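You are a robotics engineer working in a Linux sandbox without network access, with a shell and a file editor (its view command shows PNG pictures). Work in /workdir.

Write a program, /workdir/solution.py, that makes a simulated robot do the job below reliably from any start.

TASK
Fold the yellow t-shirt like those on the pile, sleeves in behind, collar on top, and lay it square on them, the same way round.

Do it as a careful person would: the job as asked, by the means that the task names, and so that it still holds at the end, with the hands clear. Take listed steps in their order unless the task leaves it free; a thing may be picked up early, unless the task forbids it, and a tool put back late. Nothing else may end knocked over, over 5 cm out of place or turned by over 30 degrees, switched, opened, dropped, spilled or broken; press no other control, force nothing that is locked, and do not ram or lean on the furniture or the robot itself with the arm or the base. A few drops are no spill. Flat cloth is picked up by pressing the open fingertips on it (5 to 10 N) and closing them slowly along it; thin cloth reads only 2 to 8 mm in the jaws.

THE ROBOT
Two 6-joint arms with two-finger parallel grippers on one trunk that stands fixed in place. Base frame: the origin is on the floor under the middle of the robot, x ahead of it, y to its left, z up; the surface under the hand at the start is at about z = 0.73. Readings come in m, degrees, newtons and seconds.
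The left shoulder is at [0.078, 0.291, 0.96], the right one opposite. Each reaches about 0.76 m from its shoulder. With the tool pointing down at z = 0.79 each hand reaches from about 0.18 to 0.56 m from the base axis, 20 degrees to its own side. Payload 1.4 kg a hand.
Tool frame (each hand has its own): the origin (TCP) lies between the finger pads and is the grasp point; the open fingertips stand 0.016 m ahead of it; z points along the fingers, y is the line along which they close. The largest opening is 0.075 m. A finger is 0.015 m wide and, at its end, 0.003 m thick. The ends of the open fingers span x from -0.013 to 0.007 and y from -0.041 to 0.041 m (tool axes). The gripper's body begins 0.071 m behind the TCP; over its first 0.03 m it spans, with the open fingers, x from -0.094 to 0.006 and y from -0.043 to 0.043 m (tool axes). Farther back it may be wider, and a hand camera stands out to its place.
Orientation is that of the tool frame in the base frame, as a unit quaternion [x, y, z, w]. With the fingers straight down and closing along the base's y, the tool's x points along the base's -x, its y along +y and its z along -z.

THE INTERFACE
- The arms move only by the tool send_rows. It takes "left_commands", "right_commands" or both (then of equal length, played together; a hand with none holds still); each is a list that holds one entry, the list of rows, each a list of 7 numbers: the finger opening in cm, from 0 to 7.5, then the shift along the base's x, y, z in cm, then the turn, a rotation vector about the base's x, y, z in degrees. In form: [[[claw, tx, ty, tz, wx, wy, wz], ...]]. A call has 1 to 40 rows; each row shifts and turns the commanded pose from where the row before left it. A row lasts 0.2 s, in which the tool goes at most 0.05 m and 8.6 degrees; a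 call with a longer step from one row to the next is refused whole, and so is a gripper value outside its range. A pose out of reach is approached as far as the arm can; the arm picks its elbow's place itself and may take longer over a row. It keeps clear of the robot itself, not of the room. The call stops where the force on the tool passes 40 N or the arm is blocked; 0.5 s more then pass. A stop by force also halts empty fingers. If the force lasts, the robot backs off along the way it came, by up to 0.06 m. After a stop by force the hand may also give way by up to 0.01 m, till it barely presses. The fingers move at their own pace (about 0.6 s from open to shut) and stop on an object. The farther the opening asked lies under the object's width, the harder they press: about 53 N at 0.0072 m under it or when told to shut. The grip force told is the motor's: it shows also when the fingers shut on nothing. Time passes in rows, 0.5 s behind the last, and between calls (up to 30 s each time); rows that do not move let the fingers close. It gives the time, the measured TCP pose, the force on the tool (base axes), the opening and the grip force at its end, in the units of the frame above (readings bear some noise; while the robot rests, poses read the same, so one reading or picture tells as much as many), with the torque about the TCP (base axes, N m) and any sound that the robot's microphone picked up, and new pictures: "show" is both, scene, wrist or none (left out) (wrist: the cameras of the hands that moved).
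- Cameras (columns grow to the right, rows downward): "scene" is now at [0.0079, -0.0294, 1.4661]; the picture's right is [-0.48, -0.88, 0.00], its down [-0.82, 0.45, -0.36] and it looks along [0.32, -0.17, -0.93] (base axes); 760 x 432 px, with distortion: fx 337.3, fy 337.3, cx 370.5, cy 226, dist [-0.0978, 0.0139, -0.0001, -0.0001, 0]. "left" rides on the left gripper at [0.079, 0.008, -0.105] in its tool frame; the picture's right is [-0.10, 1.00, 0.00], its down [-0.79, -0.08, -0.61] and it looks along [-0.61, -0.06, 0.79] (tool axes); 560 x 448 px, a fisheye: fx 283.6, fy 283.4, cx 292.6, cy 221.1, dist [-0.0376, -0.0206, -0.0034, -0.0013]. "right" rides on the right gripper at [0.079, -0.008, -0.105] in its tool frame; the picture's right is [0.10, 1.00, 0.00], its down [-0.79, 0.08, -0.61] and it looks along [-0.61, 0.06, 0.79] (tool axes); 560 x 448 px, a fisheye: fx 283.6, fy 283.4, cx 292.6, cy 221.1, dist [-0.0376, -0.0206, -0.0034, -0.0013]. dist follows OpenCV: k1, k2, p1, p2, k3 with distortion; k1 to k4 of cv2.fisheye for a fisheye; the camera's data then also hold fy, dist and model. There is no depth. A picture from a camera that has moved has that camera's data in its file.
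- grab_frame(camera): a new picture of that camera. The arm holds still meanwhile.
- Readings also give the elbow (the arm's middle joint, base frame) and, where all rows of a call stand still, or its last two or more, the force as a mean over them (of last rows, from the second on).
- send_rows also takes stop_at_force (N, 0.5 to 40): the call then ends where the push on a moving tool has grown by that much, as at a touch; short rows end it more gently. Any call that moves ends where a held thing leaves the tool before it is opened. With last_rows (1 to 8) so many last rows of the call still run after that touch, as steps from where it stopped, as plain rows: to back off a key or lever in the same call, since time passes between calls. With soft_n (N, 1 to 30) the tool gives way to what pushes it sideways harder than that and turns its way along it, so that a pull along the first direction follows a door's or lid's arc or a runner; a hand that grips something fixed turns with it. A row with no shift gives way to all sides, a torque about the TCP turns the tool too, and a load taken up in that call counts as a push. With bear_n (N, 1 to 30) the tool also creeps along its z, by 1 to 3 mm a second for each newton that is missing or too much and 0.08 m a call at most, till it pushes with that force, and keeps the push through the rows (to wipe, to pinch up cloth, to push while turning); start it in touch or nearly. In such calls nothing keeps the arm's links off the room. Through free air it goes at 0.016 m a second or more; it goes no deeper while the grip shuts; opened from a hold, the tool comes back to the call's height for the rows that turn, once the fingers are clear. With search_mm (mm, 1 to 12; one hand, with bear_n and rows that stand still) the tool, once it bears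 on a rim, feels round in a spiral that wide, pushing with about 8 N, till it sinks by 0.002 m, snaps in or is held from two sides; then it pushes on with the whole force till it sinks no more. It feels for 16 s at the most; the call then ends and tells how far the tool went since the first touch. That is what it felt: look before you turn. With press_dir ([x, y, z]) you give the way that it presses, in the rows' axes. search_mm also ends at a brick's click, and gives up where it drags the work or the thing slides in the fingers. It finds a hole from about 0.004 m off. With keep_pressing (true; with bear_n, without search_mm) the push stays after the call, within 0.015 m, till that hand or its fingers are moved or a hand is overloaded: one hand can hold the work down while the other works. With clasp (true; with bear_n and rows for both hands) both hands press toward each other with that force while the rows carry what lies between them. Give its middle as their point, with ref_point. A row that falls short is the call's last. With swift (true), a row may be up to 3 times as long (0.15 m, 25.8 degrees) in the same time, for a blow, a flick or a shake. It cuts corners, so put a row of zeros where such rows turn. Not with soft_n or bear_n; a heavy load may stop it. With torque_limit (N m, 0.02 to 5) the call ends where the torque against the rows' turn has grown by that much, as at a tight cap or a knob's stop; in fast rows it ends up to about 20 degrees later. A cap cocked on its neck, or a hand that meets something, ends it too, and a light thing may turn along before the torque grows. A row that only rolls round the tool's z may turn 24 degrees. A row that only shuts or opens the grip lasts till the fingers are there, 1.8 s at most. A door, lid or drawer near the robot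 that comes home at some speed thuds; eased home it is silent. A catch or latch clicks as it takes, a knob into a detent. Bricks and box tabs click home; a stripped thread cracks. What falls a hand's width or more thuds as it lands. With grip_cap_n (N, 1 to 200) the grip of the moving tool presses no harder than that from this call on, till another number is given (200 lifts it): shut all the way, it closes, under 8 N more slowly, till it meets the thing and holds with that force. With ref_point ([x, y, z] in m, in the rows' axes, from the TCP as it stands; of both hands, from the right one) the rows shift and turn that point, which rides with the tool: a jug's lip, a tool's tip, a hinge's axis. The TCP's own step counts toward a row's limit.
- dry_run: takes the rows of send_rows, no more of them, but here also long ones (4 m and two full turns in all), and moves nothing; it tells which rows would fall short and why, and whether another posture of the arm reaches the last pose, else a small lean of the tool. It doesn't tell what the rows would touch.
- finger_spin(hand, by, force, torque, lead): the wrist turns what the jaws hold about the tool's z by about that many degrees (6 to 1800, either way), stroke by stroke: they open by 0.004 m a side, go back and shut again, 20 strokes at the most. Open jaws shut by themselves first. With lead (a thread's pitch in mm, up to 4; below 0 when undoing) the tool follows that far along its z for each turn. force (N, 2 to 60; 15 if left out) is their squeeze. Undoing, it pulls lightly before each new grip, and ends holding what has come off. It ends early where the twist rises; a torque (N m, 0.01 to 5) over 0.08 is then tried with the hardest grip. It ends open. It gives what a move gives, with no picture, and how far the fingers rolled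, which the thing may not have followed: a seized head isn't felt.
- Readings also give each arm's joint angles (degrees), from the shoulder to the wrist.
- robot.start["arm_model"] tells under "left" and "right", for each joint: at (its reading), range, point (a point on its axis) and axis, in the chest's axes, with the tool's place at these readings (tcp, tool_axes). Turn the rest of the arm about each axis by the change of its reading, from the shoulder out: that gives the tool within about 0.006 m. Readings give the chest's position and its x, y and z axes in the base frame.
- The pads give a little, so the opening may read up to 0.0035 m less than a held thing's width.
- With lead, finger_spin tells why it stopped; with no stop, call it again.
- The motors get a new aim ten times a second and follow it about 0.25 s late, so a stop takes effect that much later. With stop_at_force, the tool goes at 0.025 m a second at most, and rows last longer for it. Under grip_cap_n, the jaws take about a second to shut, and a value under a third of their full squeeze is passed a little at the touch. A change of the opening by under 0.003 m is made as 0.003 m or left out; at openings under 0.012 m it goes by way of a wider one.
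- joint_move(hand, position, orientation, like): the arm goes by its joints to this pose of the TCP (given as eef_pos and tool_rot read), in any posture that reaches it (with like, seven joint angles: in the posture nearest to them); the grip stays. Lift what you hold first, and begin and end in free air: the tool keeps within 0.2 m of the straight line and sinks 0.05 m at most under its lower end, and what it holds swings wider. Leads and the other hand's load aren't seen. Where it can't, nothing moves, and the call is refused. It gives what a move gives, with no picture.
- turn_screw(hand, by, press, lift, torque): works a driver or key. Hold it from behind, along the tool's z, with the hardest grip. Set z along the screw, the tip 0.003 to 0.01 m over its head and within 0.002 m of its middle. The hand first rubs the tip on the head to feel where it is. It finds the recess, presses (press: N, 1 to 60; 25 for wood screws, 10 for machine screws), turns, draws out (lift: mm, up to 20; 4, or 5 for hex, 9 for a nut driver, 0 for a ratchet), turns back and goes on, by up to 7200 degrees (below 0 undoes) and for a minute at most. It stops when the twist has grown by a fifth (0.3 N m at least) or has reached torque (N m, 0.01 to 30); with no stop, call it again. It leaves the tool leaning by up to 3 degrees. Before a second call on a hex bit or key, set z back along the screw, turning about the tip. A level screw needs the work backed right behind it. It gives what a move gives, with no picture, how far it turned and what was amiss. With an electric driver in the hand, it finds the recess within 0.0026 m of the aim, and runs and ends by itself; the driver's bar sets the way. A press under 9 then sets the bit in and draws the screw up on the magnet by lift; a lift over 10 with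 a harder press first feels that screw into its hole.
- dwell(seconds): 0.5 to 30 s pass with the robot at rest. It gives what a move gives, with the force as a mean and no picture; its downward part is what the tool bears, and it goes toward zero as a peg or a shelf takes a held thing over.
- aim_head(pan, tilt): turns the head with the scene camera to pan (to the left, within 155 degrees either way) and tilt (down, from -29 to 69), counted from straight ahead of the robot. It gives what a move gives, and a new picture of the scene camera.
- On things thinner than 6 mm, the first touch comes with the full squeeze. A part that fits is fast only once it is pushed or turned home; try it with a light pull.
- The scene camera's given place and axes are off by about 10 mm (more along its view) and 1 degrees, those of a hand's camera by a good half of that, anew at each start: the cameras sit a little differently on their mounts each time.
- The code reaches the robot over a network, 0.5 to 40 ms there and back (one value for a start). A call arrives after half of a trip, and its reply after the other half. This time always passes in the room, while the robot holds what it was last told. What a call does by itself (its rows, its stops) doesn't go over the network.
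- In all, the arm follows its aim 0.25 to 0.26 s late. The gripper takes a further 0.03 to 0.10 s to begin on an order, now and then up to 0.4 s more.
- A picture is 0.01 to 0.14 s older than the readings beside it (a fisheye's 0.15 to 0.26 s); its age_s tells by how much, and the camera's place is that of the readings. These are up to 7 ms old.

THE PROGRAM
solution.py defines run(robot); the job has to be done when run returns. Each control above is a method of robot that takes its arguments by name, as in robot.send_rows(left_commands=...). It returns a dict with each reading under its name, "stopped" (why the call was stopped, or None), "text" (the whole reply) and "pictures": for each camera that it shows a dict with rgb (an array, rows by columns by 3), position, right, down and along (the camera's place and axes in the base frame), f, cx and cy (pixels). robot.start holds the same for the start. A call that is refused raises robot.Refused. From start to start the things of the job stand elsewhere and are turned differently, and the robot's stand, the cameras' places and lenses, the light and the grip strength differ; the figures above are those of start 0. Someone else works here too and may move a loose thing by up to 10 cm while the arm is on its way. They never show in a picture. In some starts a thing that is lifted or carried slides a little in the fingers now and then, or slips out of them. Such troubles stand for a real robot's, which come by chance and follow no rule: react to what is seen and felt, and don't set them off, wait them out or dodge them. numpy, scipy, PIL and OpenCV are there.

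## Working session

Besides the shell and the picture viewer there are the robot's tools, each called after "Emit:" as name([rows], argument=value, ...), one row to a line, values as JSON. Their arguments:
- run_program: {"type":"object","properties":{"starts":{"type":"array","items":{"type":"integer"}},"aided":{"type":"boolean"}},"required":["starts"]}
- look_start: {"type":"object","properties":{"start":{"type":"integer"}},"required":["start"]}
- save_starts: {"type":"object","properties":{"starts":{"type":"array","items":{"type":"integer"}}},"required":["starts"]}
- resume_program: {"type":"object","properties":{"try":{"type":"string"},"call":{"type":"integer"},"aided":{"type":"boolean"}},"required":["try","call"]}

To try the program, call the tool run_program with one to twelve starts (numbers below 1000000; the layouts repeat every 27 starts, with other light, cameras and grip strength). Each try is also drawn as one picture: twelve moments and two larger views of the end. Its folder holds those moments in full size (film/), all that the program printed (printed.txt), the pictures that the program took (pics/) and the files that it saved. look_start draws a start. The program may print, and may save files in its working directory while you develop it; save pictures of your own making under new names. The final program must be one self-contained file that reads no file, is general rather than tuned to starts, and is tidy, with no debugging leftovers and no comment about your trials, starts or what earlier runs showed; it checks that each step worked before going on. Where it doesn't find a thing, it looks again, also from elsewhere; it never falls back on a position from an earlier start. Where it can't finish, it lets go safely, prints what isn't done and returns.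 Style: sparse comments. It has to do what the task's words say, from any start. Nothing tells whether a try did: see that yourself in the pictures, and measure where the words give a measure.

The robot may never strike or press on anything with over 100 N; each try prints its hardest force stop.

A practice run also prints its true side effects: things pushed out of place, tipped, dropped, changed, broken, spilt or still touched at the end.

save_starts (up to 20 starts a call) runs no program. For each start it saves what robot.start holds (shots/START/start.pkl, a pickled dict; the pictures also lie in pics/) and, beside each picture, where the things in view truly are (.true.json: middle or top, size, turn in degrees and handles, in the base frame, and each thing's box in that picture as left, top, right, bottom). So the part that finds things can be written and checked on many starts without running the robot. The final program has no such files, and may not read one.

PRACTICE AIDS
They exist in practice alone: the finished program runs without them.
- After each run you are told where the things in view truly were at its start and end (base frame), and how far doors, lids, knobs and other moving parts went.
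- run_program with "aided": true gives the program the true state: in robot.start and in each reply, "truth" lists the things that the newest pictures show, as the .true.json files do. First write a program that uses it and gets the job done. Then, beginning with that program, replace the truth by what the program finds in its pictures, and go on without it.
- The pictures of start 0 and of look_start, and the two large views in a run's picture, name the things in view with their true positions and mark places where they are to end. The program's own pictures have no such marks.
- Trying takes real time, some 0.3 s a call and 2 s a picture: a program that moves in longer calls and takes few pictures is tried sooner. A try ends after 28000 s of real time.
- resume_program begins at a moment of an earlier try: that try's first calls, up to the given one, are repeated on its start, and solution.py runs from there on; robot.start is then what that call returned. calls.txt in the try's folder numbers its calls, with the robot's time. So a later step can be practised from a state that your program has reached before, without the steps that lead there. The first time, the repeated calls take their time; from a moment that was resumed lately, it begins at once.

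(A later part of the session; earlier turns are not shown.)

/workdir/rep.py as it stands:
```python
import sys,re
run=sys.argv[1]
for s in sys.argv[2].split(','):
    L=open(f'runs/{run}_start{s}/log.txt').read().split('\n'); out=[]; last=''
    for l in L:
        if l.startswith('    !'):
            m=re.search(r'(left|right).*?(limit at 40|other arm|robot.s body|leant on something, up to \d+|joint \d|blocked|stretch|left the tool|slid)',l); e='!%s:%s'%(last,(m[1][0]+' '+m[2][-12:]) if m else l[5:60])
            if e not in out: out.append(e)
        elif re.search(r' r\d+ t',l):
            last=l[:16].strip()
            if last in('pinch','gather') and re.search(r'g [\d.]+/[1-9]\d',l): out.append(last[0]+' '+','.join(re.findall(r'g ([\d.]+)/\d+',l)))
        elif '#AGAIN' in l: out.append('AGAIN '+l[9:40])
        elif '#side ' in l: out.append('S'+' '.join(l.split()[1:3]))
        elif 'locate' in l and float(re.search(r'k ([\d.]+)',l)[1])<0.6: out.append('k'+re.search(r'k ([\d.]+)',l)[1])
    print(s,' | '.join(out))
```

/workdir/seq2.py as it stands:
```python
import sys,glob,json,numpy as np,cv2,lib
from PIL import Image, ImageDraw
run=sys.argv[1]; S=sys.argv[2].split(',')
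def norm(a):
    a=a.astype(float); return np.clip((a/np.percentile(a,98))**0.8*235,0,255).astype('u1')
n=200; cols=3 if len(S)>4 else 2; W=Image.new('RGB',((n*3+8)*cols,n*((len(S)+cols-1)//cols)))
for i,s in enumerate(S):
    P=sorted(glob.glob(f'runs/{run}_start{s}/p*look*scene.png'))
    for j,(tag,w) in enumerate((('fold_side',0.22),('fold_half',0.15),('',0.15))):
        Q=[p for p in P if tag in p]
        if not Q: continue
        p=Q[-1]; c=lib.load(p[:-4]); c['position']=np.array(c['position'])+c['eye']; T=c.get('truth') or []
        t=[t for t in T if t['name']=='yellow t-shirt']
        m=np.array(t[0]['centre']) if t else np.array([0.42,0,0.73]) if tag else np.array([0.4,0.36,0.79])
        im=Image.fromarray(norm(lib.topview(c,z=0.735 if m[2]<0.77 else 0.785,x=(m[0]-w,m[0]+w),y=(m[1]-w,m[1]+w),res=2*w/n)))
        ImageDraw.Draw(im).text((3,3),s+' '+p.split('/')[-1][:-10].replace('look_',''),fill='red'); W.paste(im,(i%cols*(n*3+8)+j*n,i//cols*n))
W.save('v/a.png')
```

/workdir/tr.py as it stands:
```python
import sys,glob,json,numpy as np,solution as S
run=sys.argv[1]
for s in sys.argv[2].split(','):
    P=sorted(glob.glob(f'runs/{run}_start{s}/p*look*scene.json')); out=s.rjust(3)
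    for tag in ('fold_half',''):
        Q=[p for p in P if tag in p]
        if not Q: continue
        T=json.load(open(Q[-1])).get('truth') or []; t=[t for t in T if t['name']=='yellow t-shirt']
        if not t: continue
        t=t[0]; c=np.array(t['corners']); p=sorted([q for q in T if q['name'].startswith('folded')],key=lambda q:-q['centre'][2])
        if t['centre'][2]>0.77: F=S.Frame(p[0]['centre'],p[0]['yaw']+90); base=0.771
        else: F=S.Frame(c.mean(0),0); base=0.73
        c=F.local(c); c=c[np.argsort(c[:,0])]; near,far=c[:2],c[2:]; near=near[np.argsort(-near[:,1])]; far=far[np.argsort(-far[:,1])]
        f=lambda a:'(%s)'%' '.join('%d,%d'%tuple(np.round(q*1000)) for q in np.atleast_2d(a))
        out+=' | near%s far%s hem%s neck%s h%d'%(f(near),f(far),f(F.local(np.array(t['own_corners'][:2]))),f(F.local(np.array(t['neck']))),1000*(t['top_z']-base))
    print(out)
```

Emit:
run_program(starts=[0,1,2,6,9,13,15,17,19,22,24,26], aided=true)

```text
start 0: the program ran to its end; ended at 174 s after 58 calls; force stops 1, the hardest at 40 N; side effects: none; picture: runs/032_start0/film.png
truly, at the start (base frame, m): yellow t-shirt middle [0.416, -0.025, 0.732], its own corners (two of the hem, then the upper outer ends) [[0.218, 0.134, 0.732], [0.204, -0.167, 0.732], [0.507, -0.26, 0.733], [0.527, 0.2, 0.733]], the middle of its top edge [0.596, -0.033, 0.732], 100% lying open; checked towel middle [0.256, -0.441, 0.752], its own corners [[0.225, -0.335, 0.731], [0.184, -0.404, 0.731], [0.321, -0.559, 0.731], [0.336, -0.385, 0.737]], 22% lying open; folded yellow t-shirt middle [0.483, 0.358, 0.76], turned -74.0 degrees; folded yellow t-shirt middle [0.475, 0.364, 0.74], turned -77.0 degrees; teal tray middle [0.522, -0.46, 0.742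], turned -90.0 degrees
truly, at the end (base frame, m): yellow t-shirt middle [0.479, 0.361, 0.789], its own corners (two of the hem, then the upper outer ends) [[0.519, 0.416, 0.776], [0.527, 0.347, 0.786], [0.541, 0.403, 0.788], [0.524, 0.36, 0.772]], the middle of its top edge [0.551, 0.369, 0.772], 24% lying open; checked towel middle [0.256, -0.441, 0.752], its own corners [[0.225, -0.335, 0.731], [0.184, -0.404, 0.731], [0.321, -0.559, 0.731], [0.336, -0.385, 0.737]], 22% lying open; folded yellow t-shirt middle [0.491, 0.343, 0.76], turned -75.0 degrees; folded yellow t-shirt middle [0.485, 0.339, 0.74], turned -79.0 degrees; teal tray middle [0.522, -0.46, 0.742], turned -90.0 degrees
truly, parts that move: second window handle turns from 0 (shut) to 90 (open) degrees: 0 at the start, 0 to 0 on the way, 0 at the end

start 1: the program ran to its end; ended at 125 s after 44 calls; force stops 0; side effects: none; picture: runs/032_start1/film.png
truly, at the start (base frame, m): yellow t-shirt middle [0.476, -0.083, 0.732], its own corners (two of the hem, then the upper outer ends) [[0.302, 0.103, 0.732], [0.247, -0.194, 0.732], [0.533, -0.328, 0.733], [0.617, 0.125, 0.733]], the middle of its top edge [0.653, -0.116, 0.732], 100% lying open; checked towel middle [0.357, -0.491, 0.752], its own corners [[0.325, -0.385, 0.731], [0.284, -0.454, 0.731], [0.421, -0.608, 0.731], [0.436, -0.435, 0.737]], 22% lying open; folded yellow t-shirt middle [0.499, 0.364, 0.76], turned -117.0 degrees; folded yellow t-shirt middle [0.49, 0.371, 0.74], turned -119.0 degrees
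truly, at the end (base frame, m): yellow t-shirt middle [0.491, 0.374, 0.785], its own corners (two of the hem, then the upper outer ends) [[0.569, 0.381, 0.784], [0.526, 0.33, 0.781], [0.552, 0.369, 0.78], [0.527, 0.34, 0.78]], the middle of its top edge [0.582, 0.318, 0.772], 29% lying open; folded yellow t-shirt middle [0.497, 0.36, 0.76], turned -117.0 degrees; checked towel middle [0.357, -0.491, 0.752], its own corners [[0.325, -0.385, 0.731], [0.284, -0.454, 0.731], [0.421, -0.608, 0.731], [0.436, -0.435, 0.737]], 22% lying open; folded yellow t-shirt middle [0.489, 0.368, 0.74], turned -120.0 degrees
truly, parts that move: door lever turns from 0 (shut) to 40 (open) degrees: -0 at the start, -0 to -0 on the way, -0 at the end

start 2: the program ran to its end; ended at 151 s after 52 calls; force stops 0; side effects: none; picture: runs/032_start2/film.png
truly, at the start (base frame, m): yellow t-shirt middle [0.426, 0.018, 0.732], its own corners (two of the hem, then the upper outer ends) [[0.195, 0.125, 0.732], [0.255, -0.17, 0.732], [0.57, -0.188, 0.733], [0.479, 0.263, 0.733]], the middle of its top edge [0.602, 0.053, 0.732], 100% lying open; checked towel middle [0.306, -0.391, 0.752], its own corners [[0.275, -0.285, 0.731], [0.234, -0.354, 0.731], [0.371, -0.509, 0.731], [0.386, -0.335, 0.737]], 22% lying open; folded yellow t-shirt middle [0.348, 0.448, 0.76], turned -83.0 degrees; folded yellow t-shirt middle [0.342, 0.455, 0.74], turned -86.0 degrees
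truly, at the end (base frame, m): yellow t-shirt middle [0.345, 0.44, 0.788], its own corners (two of the hem, then the upper outer ends) [[0.394, 0.485, 0.788], [0.413, 0.435, 0.773], [0.371, 0.421, 0.805], [0.374, 0.445, 0.775]], the middle of its top edge [0.437, 0.456, 0.772], 25% lying open; checked towel middle [0.306, -0.391, 0.752], its own corners [[0.275, -0.285, 0.731], [0.234, -0.354, 0.731], [0.371, -0.509, 0.731], [0.386, -0.335, 0.737]], 22% lying open; folded yellow t-shirt middle [0.356, 0.429, 0.76], turned -83.0 degrees; folded yellow t-shirt middle [0.35, 0.434, 0.74], turned -85.0 degrees; teal tray middle [0.572, -0.41, 0.742], turned -90.0 degrees
truly, parts that move: door lever turns from 0 (shut) to 40 (open) degrees: -0 at the start, -0 to -0 on the way, -0 at the end

start 6: the program ran to its end; ended at 156 s after 52 calls; force stops 0; side effects: none; picture: runs/032_start6/film.png
truly, at the start (base frame, m): yellow t-shirt middle [0.382, 0.021, 0.732], its own corners (two of the hem, then the upper outer ends) [[0.18, 0.176, 0.732], [0.174, -0.125, 0.733], [0.478, -0.212, 0.733], [0.488, 0.249, 0.733]], the middle of its top edge [0.562, 0.017, 0.732], 100% lying open; checked towel middle [0.257, -0.391, 0.752], its own corners [[0.225, -0.285, 0.731], [0.184, -0.354, 0.731], [0.321, -0.508, 0.731], [0.336, -0.335, 0.737]], 22% lying open; folded yellow t-shirt middle [0.408, 0.45, 0.76], turned -84.0 degrees; folded yellow t-shirt middle [0.401, 0.457, 0.74], turned -87.0 degrees; teal tray middle [0.522, -0.41, 0.742], turned -90.0 degrees
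truly, at the end (base frame, m): yellow t-shirt middle [0.401, 0.437, 0.787], its own corners (two of the hem, then the upper outer ends) [[0.481, 0.465, 0.773], [0.426, 0.385, 0.781], [0.452, 0.454, 0.772], [0.444, 0.399, 0.778]], the middle of its top edge [0.508, 0.435, 0.772], 28% lying open; folded yellow t-shirt middle [0.41, 0.433, 0.76], turned -94.0 degrees; checked towel middle [0.257, -0.391, 0.752], its own corners [[0.225, -0.285, 0.731], [0.184, -0.354, 0.731], [0.321, -0.508, 0.731], [0.336, -0.335, 0.737]], 22% lying open; folded yellow t-shirt middle [0.403, 0.435, 0.74], turned -96.0 degrees; teal tray middle [0.522, -0.41, 0.742], turned -90.0 degrees; second window handle middle [0.679, -0.194, 1.327], turned to 0.0 degrees (shut 0.0, open 90.0)
truly, parts that move: second window handle turns from 0 (shut) to 90 (open) degrees: 0 at the start, 0 to 0 on the way, 0 at the end

start 9: the program ran to its end; ended at 137 s after 52 calls; force stops 0; side effects: none; picture: runs/032_start9/film.png
truly, at the start (base frame, m): yellow t-shirt middle [0.455, -0.098, 0.732], its own corners (two of the hem, then the upper outer ends) [[0.229, 0.019, 0.732], [0.275, -0.279, 0.732], [0.59, -0.31, 0.733], [0.519, 0.145, 0.733]], the middle of its top edge [0.633, -0.071, 0.732], 100% lying open; folded yellow t-shirt middle [0.529, 0.25, 0.76], turned -74.0 degrees; folded yellow t-shirt middle [0.521, 0.256, 0.74], turned -77.0 degrees; checked towel middle [0.306, -0.541, 0.752], its own corners [[0.275, -0.435, 0.731], [0.234, -0.504, 0.731], [0.371, -0.659, 0.731], [0.386, -0.485, 0.737]], 22% lying open
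truly, at the end (base frame, m): yellow t-shirt middle [0.504, 0.245, 0.787], its own corners (two of the hem, then the upper outer ends) [[0.579, 0.296, 0.786], [0.446, 0.152, 0.755], [0.512, 0.234, 0.771], [0.544, 0.265, 0.772]], the middle of its top edge [0.582, 0.265, 0.772], 25% lying open; folded yellow t-shirt middle [0.529, 0.25, 0.76], turned -74.0 degrees; folded yellow t-shirt middle [0.521, 0.256, 0.74], turned -77.0 degrees; checked towel middle [0.306, -0.541, 0.752], its own corners [[0.275, -0.435, 0.731], [0.234, -0.504, 0.731], [0.371, -0.659, 0.731], [0.386, -0.485, 0.737]], 22% lying open; second window handle middle [0.728, -0.344, 1.327], turned to 0.0 degrees (shut 0.0, open 90.0)
truly, parts that move: door lever turns from 0 (shut) to 40 (open) degrees: -0 at the start, -0 to -0 on the way, -0 at the end; second window handle turns from 0 (shut) to 90 (open) degrees: 0 at the start, 0 to 0 on the way, 0 at the end

start 13: the program ran to its end; ended at 129 s after 45 calls; force stops 0; side effects: none; picture: runs/032_start13/film.png
truly, at the start (base frame, m): yellow t-shirt middle [0.381, -0.046, 0.732], its own corners (two of the hem, then the upper outer ends) [[0.178, 0.107, 0.732], [0.174, -0.194, 0.733], [0.479, -0.278, 0.733], [0.485, 0.183, 0.733]], the middle of its top edge [0.561, -0.048, 0.732], 100% lying open; checked towel middle [0.306, -0.441, 0.752], its own corners [[0.275, -0.335, 0.731], [0.234, -0.404, 0.731], [0.371, -0.559, 0.731], [0.386, -0.385, 0.737]], 22% lying open; folded yellow t-shirt middle [0.394, 0.434, 0.76], turned -121.0 degrees; folded yellow t-shirt middle [0.385, 0.444, 0.74], turned -124.0 degrees; teal tray middle [0.572, -0.46, 0.742], turned -90.0 degrees
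truly, at the end (base frame, m): yellow t-shirt middle [0.379, 0.449, 0.79], its own corners (two of the hem, then the upper outer ends) [[0.479, 0.471, 0.772], [0.381, 0.398, 0.772], [0.388, 0.411, 0.776], [0.408, 0.431, 0.78]], the middle of its top edge [0.45, 0.387, 0.773], 26% lying open; folded yellow t-shirt middle [0.392, 0.428, 0.76], turned -122.0 degrees; checked towel middle [0.306, -0.441, 0.752], its own corners [[0.275, -0.335, 0.731], [0.234, -0.404, 0.731], [0.371, -0.559, 0.731], [0.386, -0.385, 0.737]], 22% lying open; folded yellow t-shirt middle [0.384, 0.44, 0.74], turned -124.0 degrees; teal tray middle [0.572, -0.46, 0.742], turned -90.0 degrees; second window handle middle [0.729, -0.244, 1.327], turned to 0.0 degrees (shut 0.0, open 90.0)
truly, parts that move: second window handle turns from 0 (shut) to 90 (open) degrees: 0 at the start, 0 to 0 on the way, 0 at the end

start 15: the program ran to its end; ended at 154 s after 52 calls; force stops 0; side effects: none; picture: runs/032_start15/film.png
truly, at the start (base frame, m): yellow t-shirt middle [0.461, 0.089, 0.732], its own corners (two of the hem, then the upper outer ends) [[0.258, 0.243, 0.732], [0.254, -0.058, 0.732], [0.558, -0.143, 0.733], [0.565, 0.317, 0.733]], the middle of its top edge [0.641, 0.086, 0.732], 100% lying open; checked towel middle [0.356, -0.342, 0.752], its own corners [[0.325, -0.235, 0.731], [0.284, -0.304, 0.731], [0.421, -0.459, 0.731], [0.436, -0.285, 0.737]], 22% lying open; folded yellow t-shirt middle [0.364, 0.475, 0.76], turned -88.0 degrees; folded yellow t-shirt middle [0.358, 0.479, 0.74], turned -91.0 degrees
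truly, at the end (base frame, m): yellow t-shirt middle [0.356, 0.457, 0.787], its own corners (two of the hem, then the upper outer ends) [[0.435, 0.487, 0.775], [0.411, 0.4, 0.786], [0.402, 0.477, 0.776], [0.385, 0.437, 0.78]], the middle of its top edge [0.461, 0.462, 0.772], 28% lying open; folded yellow t-shirt middle [0.362, 0.454, 0.76], turned -93.0 degrees; checked towel middle [0.356, -0.342, 0.752], its own corners [[0.325, -0.235, 0.731], [0.284, -0.304, 0.731], [0.421, -0.459, 0.731], [0.436, -0.285, 0.737]], 22% lying open; folded yellow t-shirt middle [0.355, 0.457, 0.74], turned -95.0 degrees; teal tray middle [0.622, -0.36, 0.742], turned -90.0 degrees; four-pot paint set middle [0.382, -0.6, 0.75], turned -90.0 degrees
truly, parts that move: door lever turns from 0 (shut) to 40 (open) degrees: -0 at the start, -0 to -0 on the way, -0 at the end

start 17: the program ran to its end; ended at 263 s after 94 calls; force stops 1, the hardest at 40 N; side effects: none; picture: runs/032_start17/film.png
truly, at the start (base frame, m): yellow t-shirt middle [0.472, 0.069, 0.732], its own corners (two of the hem, then the upper outer ends) [[0.259, 0.208, 0.732], [0.276, -0.093, 0.732], [0.586, -0.155, 0.733], [0.559, 0.305, 0.733]], the middle of its top edge [0.652, 0.079, 0.732], 100% lying open; checked towel middle [0.356, -0.392, 0.752], its own corners [[0.325, -0.285, 0.731], [0.284, -0.354, 0.731], [0.421, -0.509, 0.731], [0.436, -0.335, 0.737]], 22% lying open; folded yellow t-shirt middle [0.493, 0.47, 0.76], turned -100.0 degrees; folded yellow t-shirt middle [0.486, 0.476, 0.74], turned -103.0 degrees
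truly, at the end (base frame, m): yellow t-shirt middle [0.502, 0.39, 0.78], its own corners (two of the hem, then the upper outer ends) [[0.554, 0.504, 0.78], [0.544, 0.349, 0.753], [0.484, 0.346, 0.734], [0.512, 0.443, 0.776]], the middle of its top edge [0.529, 0.311, 0.733], 24% lying open; checked towel middle [0.356, -0.392, 0.752], its own corners [[0.325, -0.285, 0.731], [0.284, -0.354, 0.731], [0.421, -0.509, 0.731], [0.436, -0.335, 0.737]], 22% lying open; folded yellow t-shirt middle [0.487, 0.451, 0.76], turned -99.0 degrees; folded yellow t-shirt middle [0.477, 0.447, 0.74], turned -104.0 degrees

start 19: the program ran to its end; ended at 146 s after 54 calls; force stops 0; side effects: none; picture: runs/032_start19/film.png
truly, at the start (base frame, m): yellow t-shirt middle [0.409, 0.01, 0.732], its own corners (two of the hem, then the upper outer ends) [[0.198, 0.152, 0.732], [0.21, -0.149, 0.732], [0.519, -0.216, 0.733], [0.501, 0.244, 0.733]], the middle of its top edge [0.589, 0.017, 0.732], 100% lying open; checked towel middle [0.256, -0.441, 0.752], its own corners [[0.225, -0.335, 0.731], [0.184, -0.404, 0.731], [0.321, -0.559, 0.731], [0.336, -0.385, 0.737]], 22% lying open; folded yellow t-shirt middle [0.468, 0.353, 0.76], turned -84.0 degrees; folded yellow t-shirt middle [0.462, 0.359, 0.74], turned -86.0 degrees
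truly, at the end (base frame, m): yellow t-shirt middle [0.463, 0.363, 0.79], its own corners (two of the hem, then the upper outer ends) [[0.504, 0.41, 0.779], [0.519, 0.323, 0.773], [0.493, 0.384, 0.776], [0.519, 0.398, 0.776]], the middle of its top edge [0.552, 0.367, 0.772], 26% lying open; folded yellow t-shirt middle [0.468, 0.353, 0.76], turned -84.0 degrees; checked towel middle [0.256, -0.441, 0.752], its own corners [[0.225, -0.335, 0.731], [0.184, -0.404, 0.731], [0.321, -0.559, 0.731], [0.336, -0.385, 0.737]], 22% lying open; folded yellow t-shirt middle [0.462, 0.359, 0.74], turned -86.0 degrees; teal tray middle [0.522, -0.46, 0.742], turned -90.0 degrees
truly, parts that move: second window handle turns from 0 (shut) to 90 (open) degrees: 0 at the start, 0 to 0 on the way, 0 at the end

start 22: the program ran to its end; ended at 149 s after 52 calls; force stops 0; side effects: none; picture: runs/032_start22/film.png
truly, at the start (base frame, m): yellow t-shirt middle [0.494, -0.13, 0.732], its own corners (two of the hem, then the upper outer ends) [[0.302, 0.037, 0.732], [0.277, -0.263, 0.732], [0.576, -0.367, 0.733], [0.613, 0.092, 0.733]], the middle of its top edge [0.673, -0.144, 0.732], 100% lying open; checked towel middle [0.356, -0.542, 0.752], its own corners [[0.325, -0.435, 0.731], [0.284, -0.504, 0.731], [0.421, -0.659, 0.731], [0.436, -0.485, 0.737]], 22% lying open; folded yellow t-shirt middle [0.511, 0.274, 0.76], turned -58.0 degrees; folded yellow t-shirt middle [0.501, 0.273, 0.74], turned -60.0 degrees
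truly, at the end (base frame, m): yellow t-shirt middle [0.502, 0.268, 0.787], its own corners (two of the hem, then the upper outer ends) [[0.549, 0.33, 0.781], [0.57, 0.24, 0.775], [0.545, 0.306, 0.775], [0.518, 0.286, 0.776]], the middle of its top edge [0.598, 0.317, 0.772], 30% lying open; folded yellow t-shirt middle [0.517, 0.262, 0.76], turned -64.0 degrees; folded yellow t-shirt middle [0.513, 0.26, 0.74], turned -68.0 degrees; door lever middle [0.089, 0.622, 1.021], turned to -0.0 degrees (shut 0.0, open 40.0); checked towel middle [0.356, -0.542, 0.752], its own corners [[0.325, -0.435, 0.731], [0.284, -0.504, 0.731], [0.421, -0.659, 0.731], [0.436, -0.485, 0.737]], 22% lying open
truly, parts that move: door lever turns from 0 (shut) to 40 (open) degrees: -0 at the start, -0 to -0 on the way, -0 at the end

start 24: the program ran to its end; ended at 176 s after 53 calls; force stops 0; side effects: none; picture: runs/032_start24/film.png
truly, at the start (base frame, m): yellow t-shirt middle [0.424, 0.062, 0.732], its own corners (two of the hem, then the upper outer ends) [[0.242, 0.24, 0.732], [0.2, -0.058, 0.732], [0.491, -0.18, 0.733], [0.556, 0.276, 0.733]], the middle of its top edge [0.602, 0.037, 0.732], 100% lying open; folded yellow t-shirt middle [0.551, 0.469, 0.76], turned -88.0 degrees; checked towel middle [0.306, -0.391, 0.752], its own corners [[0.275, -0.285, 0.731], [0.234, -0.354, 0.731], [0.371, -0.509, 0.731], [0.386, -0.335, 0.737]], 22% lying open; folded yellow t-shirt middle [0.545, 0.473, 0.74], turned -90.0 degrees
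truly, at the end (base frame, m): yellow t-shirt middle [0.545, 0.498, 0.781], its own corners (two of the hem, then the upper outer ends) [[0.626, 0.544, 0.769], [0.57, 0.394, 0.781], [0.555, 0.434, 0.775], [0.554, 0.482, 0.776]], the middle of its top edge [0.661, 0.488, 0.771], 30% lying open; checked towel middle [0.306, -0.391, 0.752], its own corners [[0.275, -0.285, 0.731], [0.234, -0.354, 0.731], [0.371, -0.509, 0.731], [0.386, -0.335, 0.737]], 22% lying open; folded yellow t-shirt middle [0.557, 0.456, 0.76], turned -96.0 degrees; teal tray middle [0.572, -0.41, 0.742], turned -90.0 degrees; folded yellow t-shirt middle [0.565, 0.456, 0.74], turned -98.0 degrees

start 26: the program ran to its end; ended at 124 s after 44 calls; force stops 0; side effects: none; picture: runs/032_start26/film.png
truly, at the start (base frame, m): yellow t-shirt middle [0.406, -0.012, 0.732], its own corners (two of the hem, then the upper outer ends) [[0.201, 0.139, 0.732], [0.201, -0.162, 0.732], [0.506, -0.243, 0.733], [0.507, 0.218, 0.733]], the middle of its top edge [0.586, -0.013, 0.732], 100% lying open; folded yellow t-shirt middle [0.273, 0.429, 0.76], turned -83.0 degrees; folded yellow t-shirt middle [0.266, 0.435, 0.74], turned -86.0 degrees; checked towel middle [0.256, -0.441, 0.752], its own corners [[0.225, -0.335, 0.731], [0.184, -0.404, 0.731], [0.321, -0.559, 0.731], [0.336, -0.385, 0.737]], 22% lying open
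truly, at the end (base frame, m): yellow t-shirt middle [0.25, 0.437, 0.786], its own corners (two of the hem, then the upper outer ends) [[0.315, 0.521, 0.778], [0.317, 0.378, 0.793], [0.295, 0.466, 0.783], [0.275, 0.414, 0.775]], the middle of its top edge [0.351, 0.453, 0.772], 29% lying open; folded yellow t-shirt middle [0.273, 0.428, 0.76], turned -84.0 degrees; checked towel middle [0.256, -0.441, 0.752], its own corners [[0.225, -0.335, 0.731], [0.184, -0.404, 0.731], [0.321, -0.559, 0.731], [0.336, -0.385, 0.737]], 22% lying open; folded yellow t-shirt middle [0.267, 0.435, 0.74], turned -86.0 degrees; teal tray middle [0.522, -0.46, 0.742], turned -90.0 degrees
truly, parts that move: door lever turns from 0 (shut) to 40 (open) degrees: -0 at the start, -0 to -0 on the way, -0 at the end
```

```bash
cd /workdir; S=0,1,2,6,9,13,15,17,19,22,24,26; python3 seq2.py 032 $S; python3 rep.py 032 $S | cut -c1-330; python3 fl.py 032 $S; python3 tr.py 032 $S
```

```text
0 S1 right | p 4.2 | S-1 left | p 7.6,7.0 | !gather:r limit at 40 | AGAIN an arm is held up on its way | g 6.6,7.3
1 S1 right | p 3.6 | p 3.6 | S-1 left | p 4.0 | p 3.6 | p 7.6,6.8 | g 8.6,6.8
2 S-1 left | p 2.7 | S1 right | p 3.9 | p 3.2 | p 7.8,7.3 | g 7.8,8.0
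6 S-1 left | p 3.3 | S1 right | p 4.2 | p 3.6 | p 7.8,6.6 | k0.57 | g 6.9,8.4
9 S1 right | p 3.0 | p 4.2 | S-1 left | p 4.6 | p 3.8 | p 6.8,7.2 | g 7.6,5.3 | g 7.2 | g 4.6 | g 7.2
13 S1 right | p 4.0 | p 4.1 | S-1 left | p 1.8 | p 7.4,5.6 | g 7.6,6.7
15 S-1 left | p 3.6 | p 3.4 | S1 right | p 2.7 | p 2.9 | p 6.5,7.4 | g 6.8,6.8
17 S-1 left | p 2.6 | S1 right | p 6.6,7.3 | !stack:r stretch | g 2.9,6.2 | g 1.8 | g 3.7 | g 0.0 | g 3.7 | AGAIN the fingers do not take the fol | AGAIN the cloth is not where it was s | g 2.6,6.2 | g 2.4 | g 0.9 | AGAIN the fingers do not take the fol | g 2.9,6.8 | g 7.3 | !stack:r ng, up to 23 | !stack:r blocked | !stack:r ng
19 S-1 left | p 4.1 | p 3.6 | S1 right | p 1.9 | p 3.6 | p 4.8,7.1 | p 4.1 | p 4.1 | g 4.6,6.8 | g 6.6 | g 6.3
22 S1 right | p 3.8 | p 3.6 | S-1 left | p 4.2 | p 3.6 | p 7.0,6.8 | g 7.5,6.4
24 S-1 left | p 2.6 | p 2.6 | S1 right | p 4.3 | p 6.9,7.3 | g 8.6,6.9
26 S1 right | p 3.6 | p 4.0 | S-1 left | p 4.3 | p 3.6 | p 9.7,9.4 | g 6.8,7.2
  0  1 n058 f341 | hem L   4,  34 R   4,-149 slv L 287, -27 R 312,-232 h22 | hem L  -4,  22 R  25,   0 slv L 279, -27 R 304,  24 h23 w 154 174 nk 372 -3
  1  1 n028 f350 | hem L   5,  40 R   4,-149 slv L 294, -44 R 309,-231 h21 | hem L  -4,  31 R   4, -49 slv L 290, -43 R 300,  33 h23 w 170 162 nk 373 -4
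  2 -1 n028 f350 | hem L   2, 150 R   4, -37 slv L 308, 230 R 289,  31 h19 | hem L  -1,  30 R  -2, -35 slv L 293,  -2 R 283, -25 h29 w 170 154 nk 375 5
  6 -1 n055 f344 | hem L   4, 149 R  46,  -7 slv L 309, 231 R 308,  35 h25 | hem L  -4,   4 R  36, -34 slv L 299, -21 R 295,  28 h29 w 142 154 nk 374 4
  9  1 n028 f338 | hem L   0,  39 R   1,-150 slv L 305, -34 R 308,-231 h24 | hem L  -6,  41 R   5, -29 slv L 299, -31 R 307,  34 h24 w 174 180 nk 372 -4
 13  1 n050 f350 | hem L   5,  39 R   4,-149 slv L 289, -38 R 312,-232 h20 | hem L  -5,  43 R  10, -19 slv L 275, -21 R 290, -38 h35 w 176 152 nk 373 -5
 15 -1 n028 f350 | hem L   6, 148 R   8, -36 slv L 313, 227 R 306,  32 h19 | hem L  -7,  41 R  -2, -35 slv L 273, -18 R 301,  40 h23 w 178 168 nk 372 8
 17 -1 n028 f350 | hem L   5, 148 R   6, -35 slv L 311, 229 R 297,  21 h21 | hem L  -2,  32 R  -1, -44 slv L 277,   7 R 288,  -5 h31 w 178 174 nk 370 7
 19 -1 n054 f342 | hem L   2, 150 R   8, -34 slv L 310, 231 R 303,  37 h20 | hem L   8,  20 R  -5, -41 slv L 288, -27 R 284,  24 h36 w 174 180 nk 372 -2
 22  1 n028 f344 | hem L   1,  37 R   2,-150 slv L 291, -34 R 309,-231 h25 | hem L  -7,  39 R   4, -31 slv L 282, -20 R 311,  25 h27 w 172 176 nk 368 -6
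 24 -1 n028 f350 | hem L   4, 149 R   6, -35 slv L 310, 230 R 301,  48 h19 | hem L  -3,  41 R  -1, -47 slv L 297, -40 R 292,  41 h24 w 186 160 nk 376 10
 26  1 n044 f332 | hem L  -2,  39 R   3,-149 slv L 292, -46 R 310,-231 h25 | hem L  -7,  38 R  -1, -26 slv L 278, -39 R 301,  35 h25 w 170 148 nk 375 0
  0 | near(-93,75 -96,-85) far(81,100 107,-89) hem(53,44 40,-31) neck(107,-4) h36 | near(-72,105 -102,-46) far(81,106 64,-70) hem(46,63 36,-5) neck(65,10) h57
  1 | near(-90,92 -91,-79) far(96,94 86,-106) hem(62,59 56,-34) neck(108,-12) h32 | near(-95,92 -88,-83) far(86,90 82,-74) hem(55,51 39,-14) neck(95,1) h38
  2 | near(-108,67 -73,-93) far(83,100 99,-75) hem(43,76 60,2) neck(98,18) h39 | near(-95,87 -73,-82) far(90,75 105,-28) hem(45,51 57,-1) neck(84,17) h47
  6 | near(-95,70 -84,-76) far(87,98 93,-90) hem(67,41 27,-47) neck(101,14) h39 | near(-85,82 -97,-72) far(81,92 87,-87) hem(69,37 19,-47) neck(98,9) h40
  9 | near(-92,73 -98,-89) far(87,105 104,-90) hem(65,51 4,-60) neck(110,1) h39 | near(-75,90 -139,-58) far(89,64 42,-89) hem(61,30 -107,-71) neck(55,0) h54
 13 | near(-88,78 -95,-82) far(84,85 98,-80) hem(44,121 39,-29) neck(98,-7) h50 | near(-85,85 -110,-79) far(85,70 72,-75) hem(51,83 7,-31) neck(71,-4) h48
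 15 | near(-92,73 -92,-92) far(82,104 101,-84) hem(68,52 57,-71) neck(101,21) h35 | near(-86,86 -87,-83) far(89,87 84,-81) hem(71,37 52,-51) neck(98,13) h41
 17 | near(-88,91 -95,-75) far(100,84 82,-99) hem(62,83 58,-38) neck(98,-1) h37 | near(-46,44 -21,-122) far(40,74 107,-166) hem(58,63 72,-92) neck(63,-132) h53
 19 | near(-95,82 -74,-88) far(74,116 94,-109) hem(47,45 52,-63) neck(112,-17) h46 | near(-79,102 -74,-75) far(78,100 88,-58) hem(42,53 48,-35) neck(85,5) h47
 22 | near(-90,90 -95,-88) far(90,98 95,-99) hem(56,41 52,-67) neck(103,3) h35 | near(-86,99 -89,-79) far(79,106 76,-90) hem(59,47 38,-43) neck(97,14) h43
 24 | near(-96,83 -92,-85) far(96,84 94,-81) hem(54,73 64,-30) neck(96,14) h38 | near(-84,131 -107,-33) far(96,115 82,-51) hem(59,95 19,-60) neck(100,43) h44
 26 | near(-92,78 -93,-82) far(84,90 102,-84) hem(53,92 50,-91) neck(102,11) h40 | near(-103,91 -99,-76) far(76,98 66,-75) hem(51,88 39,-54) neck(80,17) h39
```

View /workdir/v/a.png

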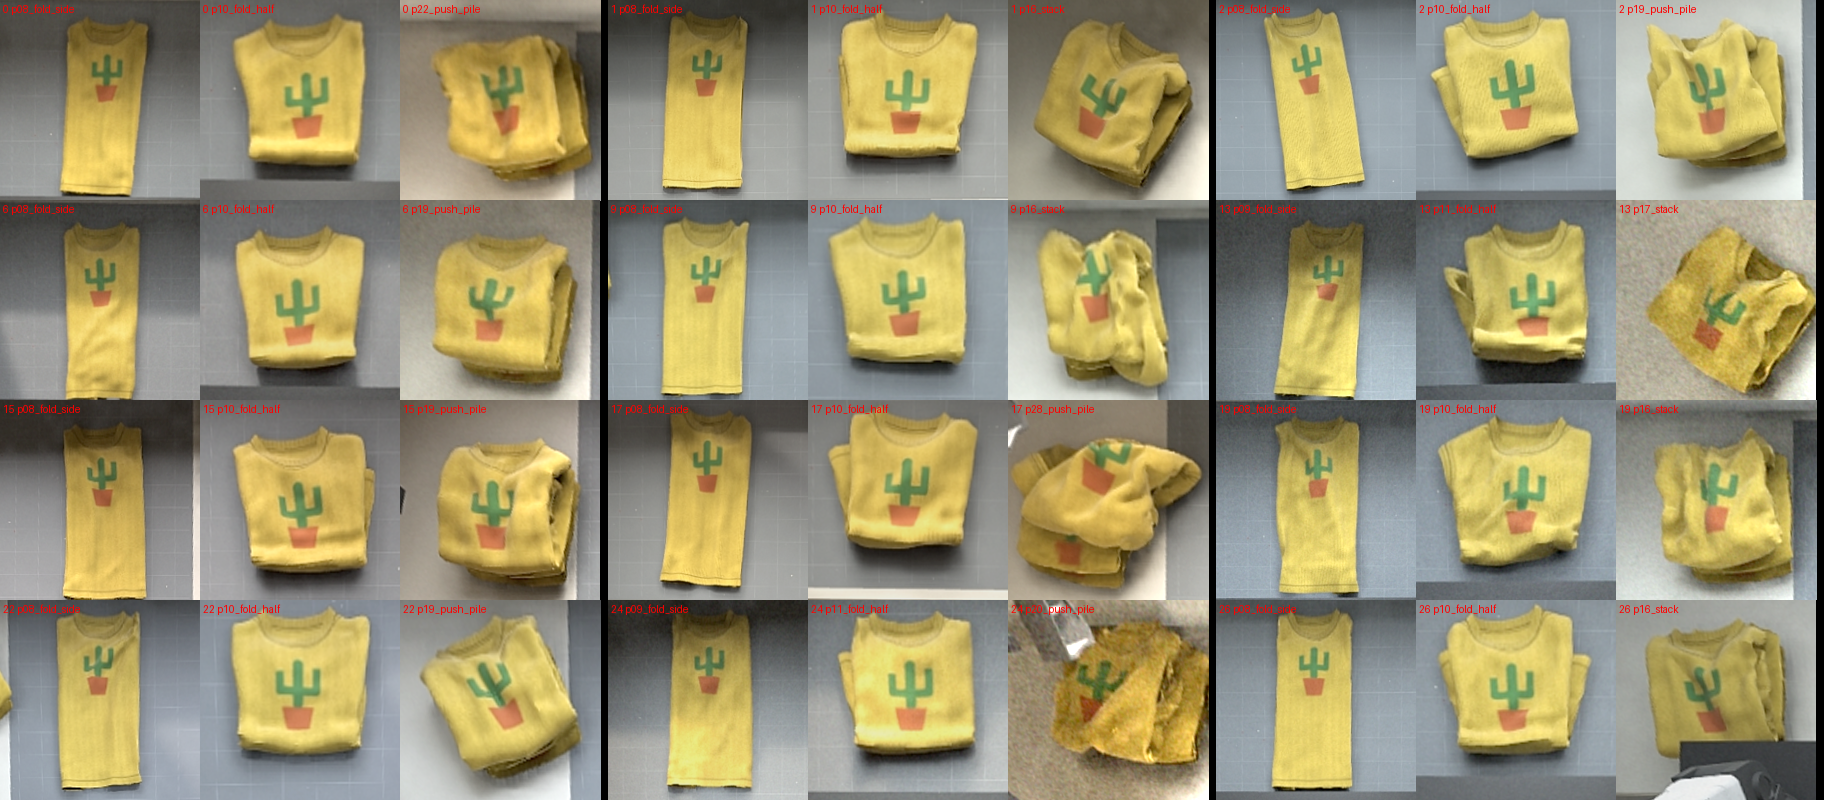

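```bash
cd /workdir && ls runs | sed 's/_start/ /' | awk '{a[$1]=a[$1]" "$2} END{for(k in a) print k":"a[k]}' | sort; ls old; for r in 012 013 014 015 016 017 018 019 020 021 022 023 024; do d=$(ls -d runs/${r}_* | head -1); echo "$r: $(grep -o '^def [a-z_0-9]*' $d/solution.py | cut -c5- | tail -12 | tr '\n' ' ')" | cut -c1-200; done
```

```text
002: 1
004: 8
005: 8
006: 10 19 26
008: 10 118 145 172 199 37 64 91
009: 0 10 13 14 19 20 25 26 3 37 64 8
010: 10 14 15 16 18 19 2 20 26 3 7 8
011: 1 2 3 4
012: 14
013: 14
014: 2
015: 10 14 16 18 19 20 21 3 5 7 8 9
016: 10 14 16 18 19 20 21 3 5 7 8 9
017: 10 14 16 18 19 20 21 3 5 7 8 9
018: 10 14 16 18 19 20 21 3 5 7 8 9
019: 1 2 3 4 5
020: 14
021: 14
022: 10 14 16 18 19 20 21 3 5 7 8 9
023: 14
024: 14
025: 10 12 14 16 19 20 24 3 5 6 7 8
026: 10 12 14 16 19 20 24 3 5 6 7 8
027: 10 13 14 16 18 19 20 21 3 4 5 7
028: 15 16 17 18 2 7
029: 27 28 29 33 35 36 39 42 44 46 49 51
030: 10 14 16 18 19 2 20 21 3 4 5 7
031: 0 1 12 13 17 22 24 25 26 6 8 9
032: 0 1 13 15 17 19 2 22 24 26 6 9
base.py
exp.py
kin.py
012: pinch release park set_grips line line_cost plan side fit_pose radial stack run 
013: line_cost plan side fit_pose radial pair shoulders spread strip_pose halve stack run 
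014: line_cost plan side fit_pose radial pair shoulders spread strip_pose halve stack run 
015: fit_pose radial pair shoulders spread strip_pose gather halve withdraw stack strip run 
016: pinch release park fit_pose radial points vee gather halve wrap stack run 
017: route pinch release park fit_pose radial points vee gather pair flip run 
018: set_grips line line_cost plan side strip measure tuck halve gather stack run 
019: log angles_of unit turn dot chain give outside run 
020: line line_cost plan side strip measure tuck halve gather away stack run 
021: line line_cost plan side strip measure tuck halve gather away stack run 
022: plan side strip measure tuck halve gather away free stack tow run 
023: plan side strip measure tuck halve gather away free stack tow run 
024: side strip measure tuck halve gather report away free stack tow run 
```

```bash
cd /workdir && sed -n '/^def halve/,$p' runs/015_start10/solution.py | cut -c1-200 | head -90
```

```text
def halve(b, k):
    N, a = strip_pose(b); eu, ev = unit(a), unit(a + 90); S = (1, 0.5, 1)
    if k == 4:
        L = min(0.352, 0.385 + (b.room.wall - 0.075 - N[0]) / eu[0]); G = N + eu * (L - 0.385)
        shoulders(b, G, a, 'op3')
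        c = 0.05; top = L - 0.205 + 0.015; h = L - c + 0.012
        O = G + eu * (0.29 - G[0]) / eu[0]; run = h - top; u0 = (G - O) @ eu
        at = lambda u, z, tilt, **kk: pair(O + eu * u + UP * z, a, tilt, **kk)
        up = [at(u0 - 0.008, 0.03, 30, n=3), at(min(u0 - 0.05, (b.room.wall - 0.13 - O[0])), 0.13, 40, step=0.025), at(run + 0.03, 0.24, 55, step=0.025), at(run, h, 60, step=0.02)]
        b.go(route(b, up, S), 'op3 up', show='scene')
        end = L - 0.205
        b.go(route(b, [at(0, top, 20, step=0.02), at(0.008, top - 0.025, 20, step=0.015), at(end * 0.6, top * 0.5, 25, step=0.02), at(end, 0.028, 25, step=0.015)], S), 'op3 down')
        spread(b, a, 'op3')
    else:
        ug = 0.18 if k < 2 else 0.192; G = N + eu * (ug - 0.385); h = [0.165, 0.14, 0.215, 0.215][k]; pull = [0.03, 0.08, 0, 0][k]; w = 0.068
        O = G + eu * ([0.26, 0.25, 0.29, 0.29][k] - G[0]) / eu[0]; u0 = (G - O) @ eu; run = pull + min(h, 0.2) - 0.015
        rel = {hh: A([-90 * SIDE[hh], 30, 0]) for hh in SIDE}
        def at(u, z, **kk): return ({hh: O + eu * u + UP * z + ev * w * SIDE[hh] for hh in SIDE}, {hh: rel[hh] + [a, 0, 0] for hh in SIDE}, kk)
        if k < 2: pinch(b, *at(u0, 0)[:2], 4.0, 'op3')
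        else: rel, w = gather(b, G, a, 0.092, 15 if k == 2 else 52, 'op3', 0.028 if k == 2 else 0.035)
        b.go(route(b, [at(u0 + 0.005, 0.03, n=3), at((u0 + run) / 2 + 0.01, h * 0.7, step=0.02), at(run, h, step=0.02)]), 'op3 up', show='both')
        way = [at(run - 0.02, h - 0.012, step=0.02), at(pull + 0.03, 0.045, step=0.02), at(0, 0.018, step=0.015)]
        if k < 2: release(b, SIDE, -eu, 'op3', route(b, way))
        else: b.go(route(b, way), 'op3 down'); withdraw(b, a, 'op3')
    park(b, 'op3', 0.42)
    return a

def withdraw(b, a, tag, hands=SIDE):
    out = {h: unit(a + 90) * SIDE[h] for h in hands}
    b.go([{**{h: (b.cmd[h][0] + out[h] * 0.012 - UP * 0.004, None, 3.0) for h in hands}, 'n': 3}, {**{h: (b.cmd[h][0] + out[h] * 0.05 + UP * 0.005,) for h in hands}, 'n': 3},
          {**{h: (b.cmd[h][0] + out[h] * 0.055 + UP * 0.05,) for h in hands}, 'n': 2}], tag + ' free')

def stack(b, a, lean):
    t = b.shirt(); N = A([*t['neck'][:2], TABLE]); eu = unit(a); G = N - eu * 0.045
    G += unit(a + 90) * ((A(t['centre']) - G) @ unit(a + 90)) * 0.5
    rel, w = gather(b, G, a, 0.097, lean, 'op4', 0.03)
    C, ap = b.room.pile; e2 = unit(ap); S = (1, 0.5, 0.5); L = 0.145
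    def two(p, aa, **k): return ({h: p + unit(aa + 90) * w * SIDE[h] for h in SIDE}, {h: rel[h] + [aa, 10, 0] for h in SIDE}, k)
    d = (C + e2 * 0.048 - unit(ap + 90) * w - A([0.06, -0.3, 0])) * [1, 1, 0]; short = d * max(0, 1 - 0.73 / np.linalg.norm(d)); log('short', short)
    def on(u, z, **k): return two(C - short + e2 * u + UP * (0.041 + z), ap, **k)
    top = G - eu * 0.06 + UP * (L + 0.08); there = C - short - e2 * 0.09 + UP * (L + 0.08)
    b.go(route(b, [two(G + UP * 0.04 - eu * 0.008, a, n=3), two(G - eu * 0.05 + UP * 0.14, a, step=0.025), two(top, a, step=0.025)], S), 'op4 up', show='both')
    b.go(route(b, [two(top + (there - top) * f, a + (ap - a) * f, step=0.025) for f in (0.33, 0.66, 1)] + [on(-0.09, L + 0.03, n=2), on(-0.088, L, step=0.015), on(-0.04, L - 0.035, step=0.02), on(0.02
    if short.any():
        withdraw(b, ap, 'op4', ['right'])
        b.go([{'right': (b.cmd['right'][0] + A([-0.05, -0.2, 0.08]),)}], 'op4 short', show='scene')
        b.go([{'left': (b.cmd['left'][0] + short,), 'step': 0.012}], 'op4 drag')
        withdraw(b, ap, 'op4', ['left'])
    else: withdraw(b, ap, 'op4')
    b.go([{h: (b.cmd[h][0] + UP * 0.06 + A([-0.03, 0, 0]),) for h in SIDE}, {'left': (A([0.22, 0.56, 1.02]), turn((45, 10, 0))), 'right': (A([0.3, -0.1, 0.96]), turn((20, 20, 0)))}], 'away', show='sce
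    t = b.shirt(); log('   ', t['corners'], t['own_corners'], t['neck'], t['top_z'])

def strip(b):
    t = b.shirt(); o = t['own_corners']
    H0, a0 = fit_pose([(0, 0.1505), (0, -0.1505), (0.385, 0)], [o[0], o[1], t['neck']])
    s, y, a, f1, f2, H = plan(b, H0, a0)
    side(b, H0, a0, H, a, s, f1, 'op1', 0.0, 0.15)
    t = b.shirt(); o = t['own_corners']
    H, a = fit_pose([(0, -s * 0.1505), (0.305, -s * 0.23), (0.385, 0)], [o[(1 + s) // 2], o[2 if s > 0 else 3], t['neck']])
    side(b, H, a, H, a, -s, f2, 'op2', 0.0, 0.145)

LAYOUT = {385.8: (0, {'C': [0.394, 0.407], 'ap': -6.0, 'wall': 0.64, 'left': 0.6989999999999998, 'H': [0.206, -0.016], 'a': -1.263}), 405.7: (10, {'C': [0.376, 0.347], 'ap': 5.0, 'wall': 0.64, 'left':
def run(robot):
    b = Bot(robot); k, L = LAYOUT[round(robot.start['pictures']['scene']['f'], 2)]
    b.room = Room(L['wall'], L['left'], (A([*L['C'], TABLE]), L['ap']))
    if robot.start['time'] < 1: robot.aim_head(pan=0, tilt=69); strip(b)
    stack(b, halve(b, k % 10), [15, 50][k // 10])
```

```bash
cd /workdir && python3 - <<'E'
from PIL import Image, ImageDraw
import glob
print(Image.open('runs/015_start10/film.png').size, sorted(glob.glob('runs/015_start10/film/*'))[-4:])
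W=Image.new('RGB',(1800,900))
for i,s in enumerate((3,5,7,8,9,10,14,16,18,19,20,21)):
    im=Image.open(f'runs/015_start{s}/film.png'); w,h=im.size
    c=im.crop((0,int(h*0.6),w//2,h)).resize((450,300)); ImageDraw.Draw(c).text((3,20),str(s),fill='red'); W.paste(c,(i%4*450,i//4*300))
W.save('v/b.png')
E
```

```text
(1280, 1000) ['runs/015_start10/film/08_74s.png', 'runs/015_start10/film/09_86s.png', 'runs/015_start10/film/10_91s.png', 'runs/015_start10/film/11_97s.png']
```

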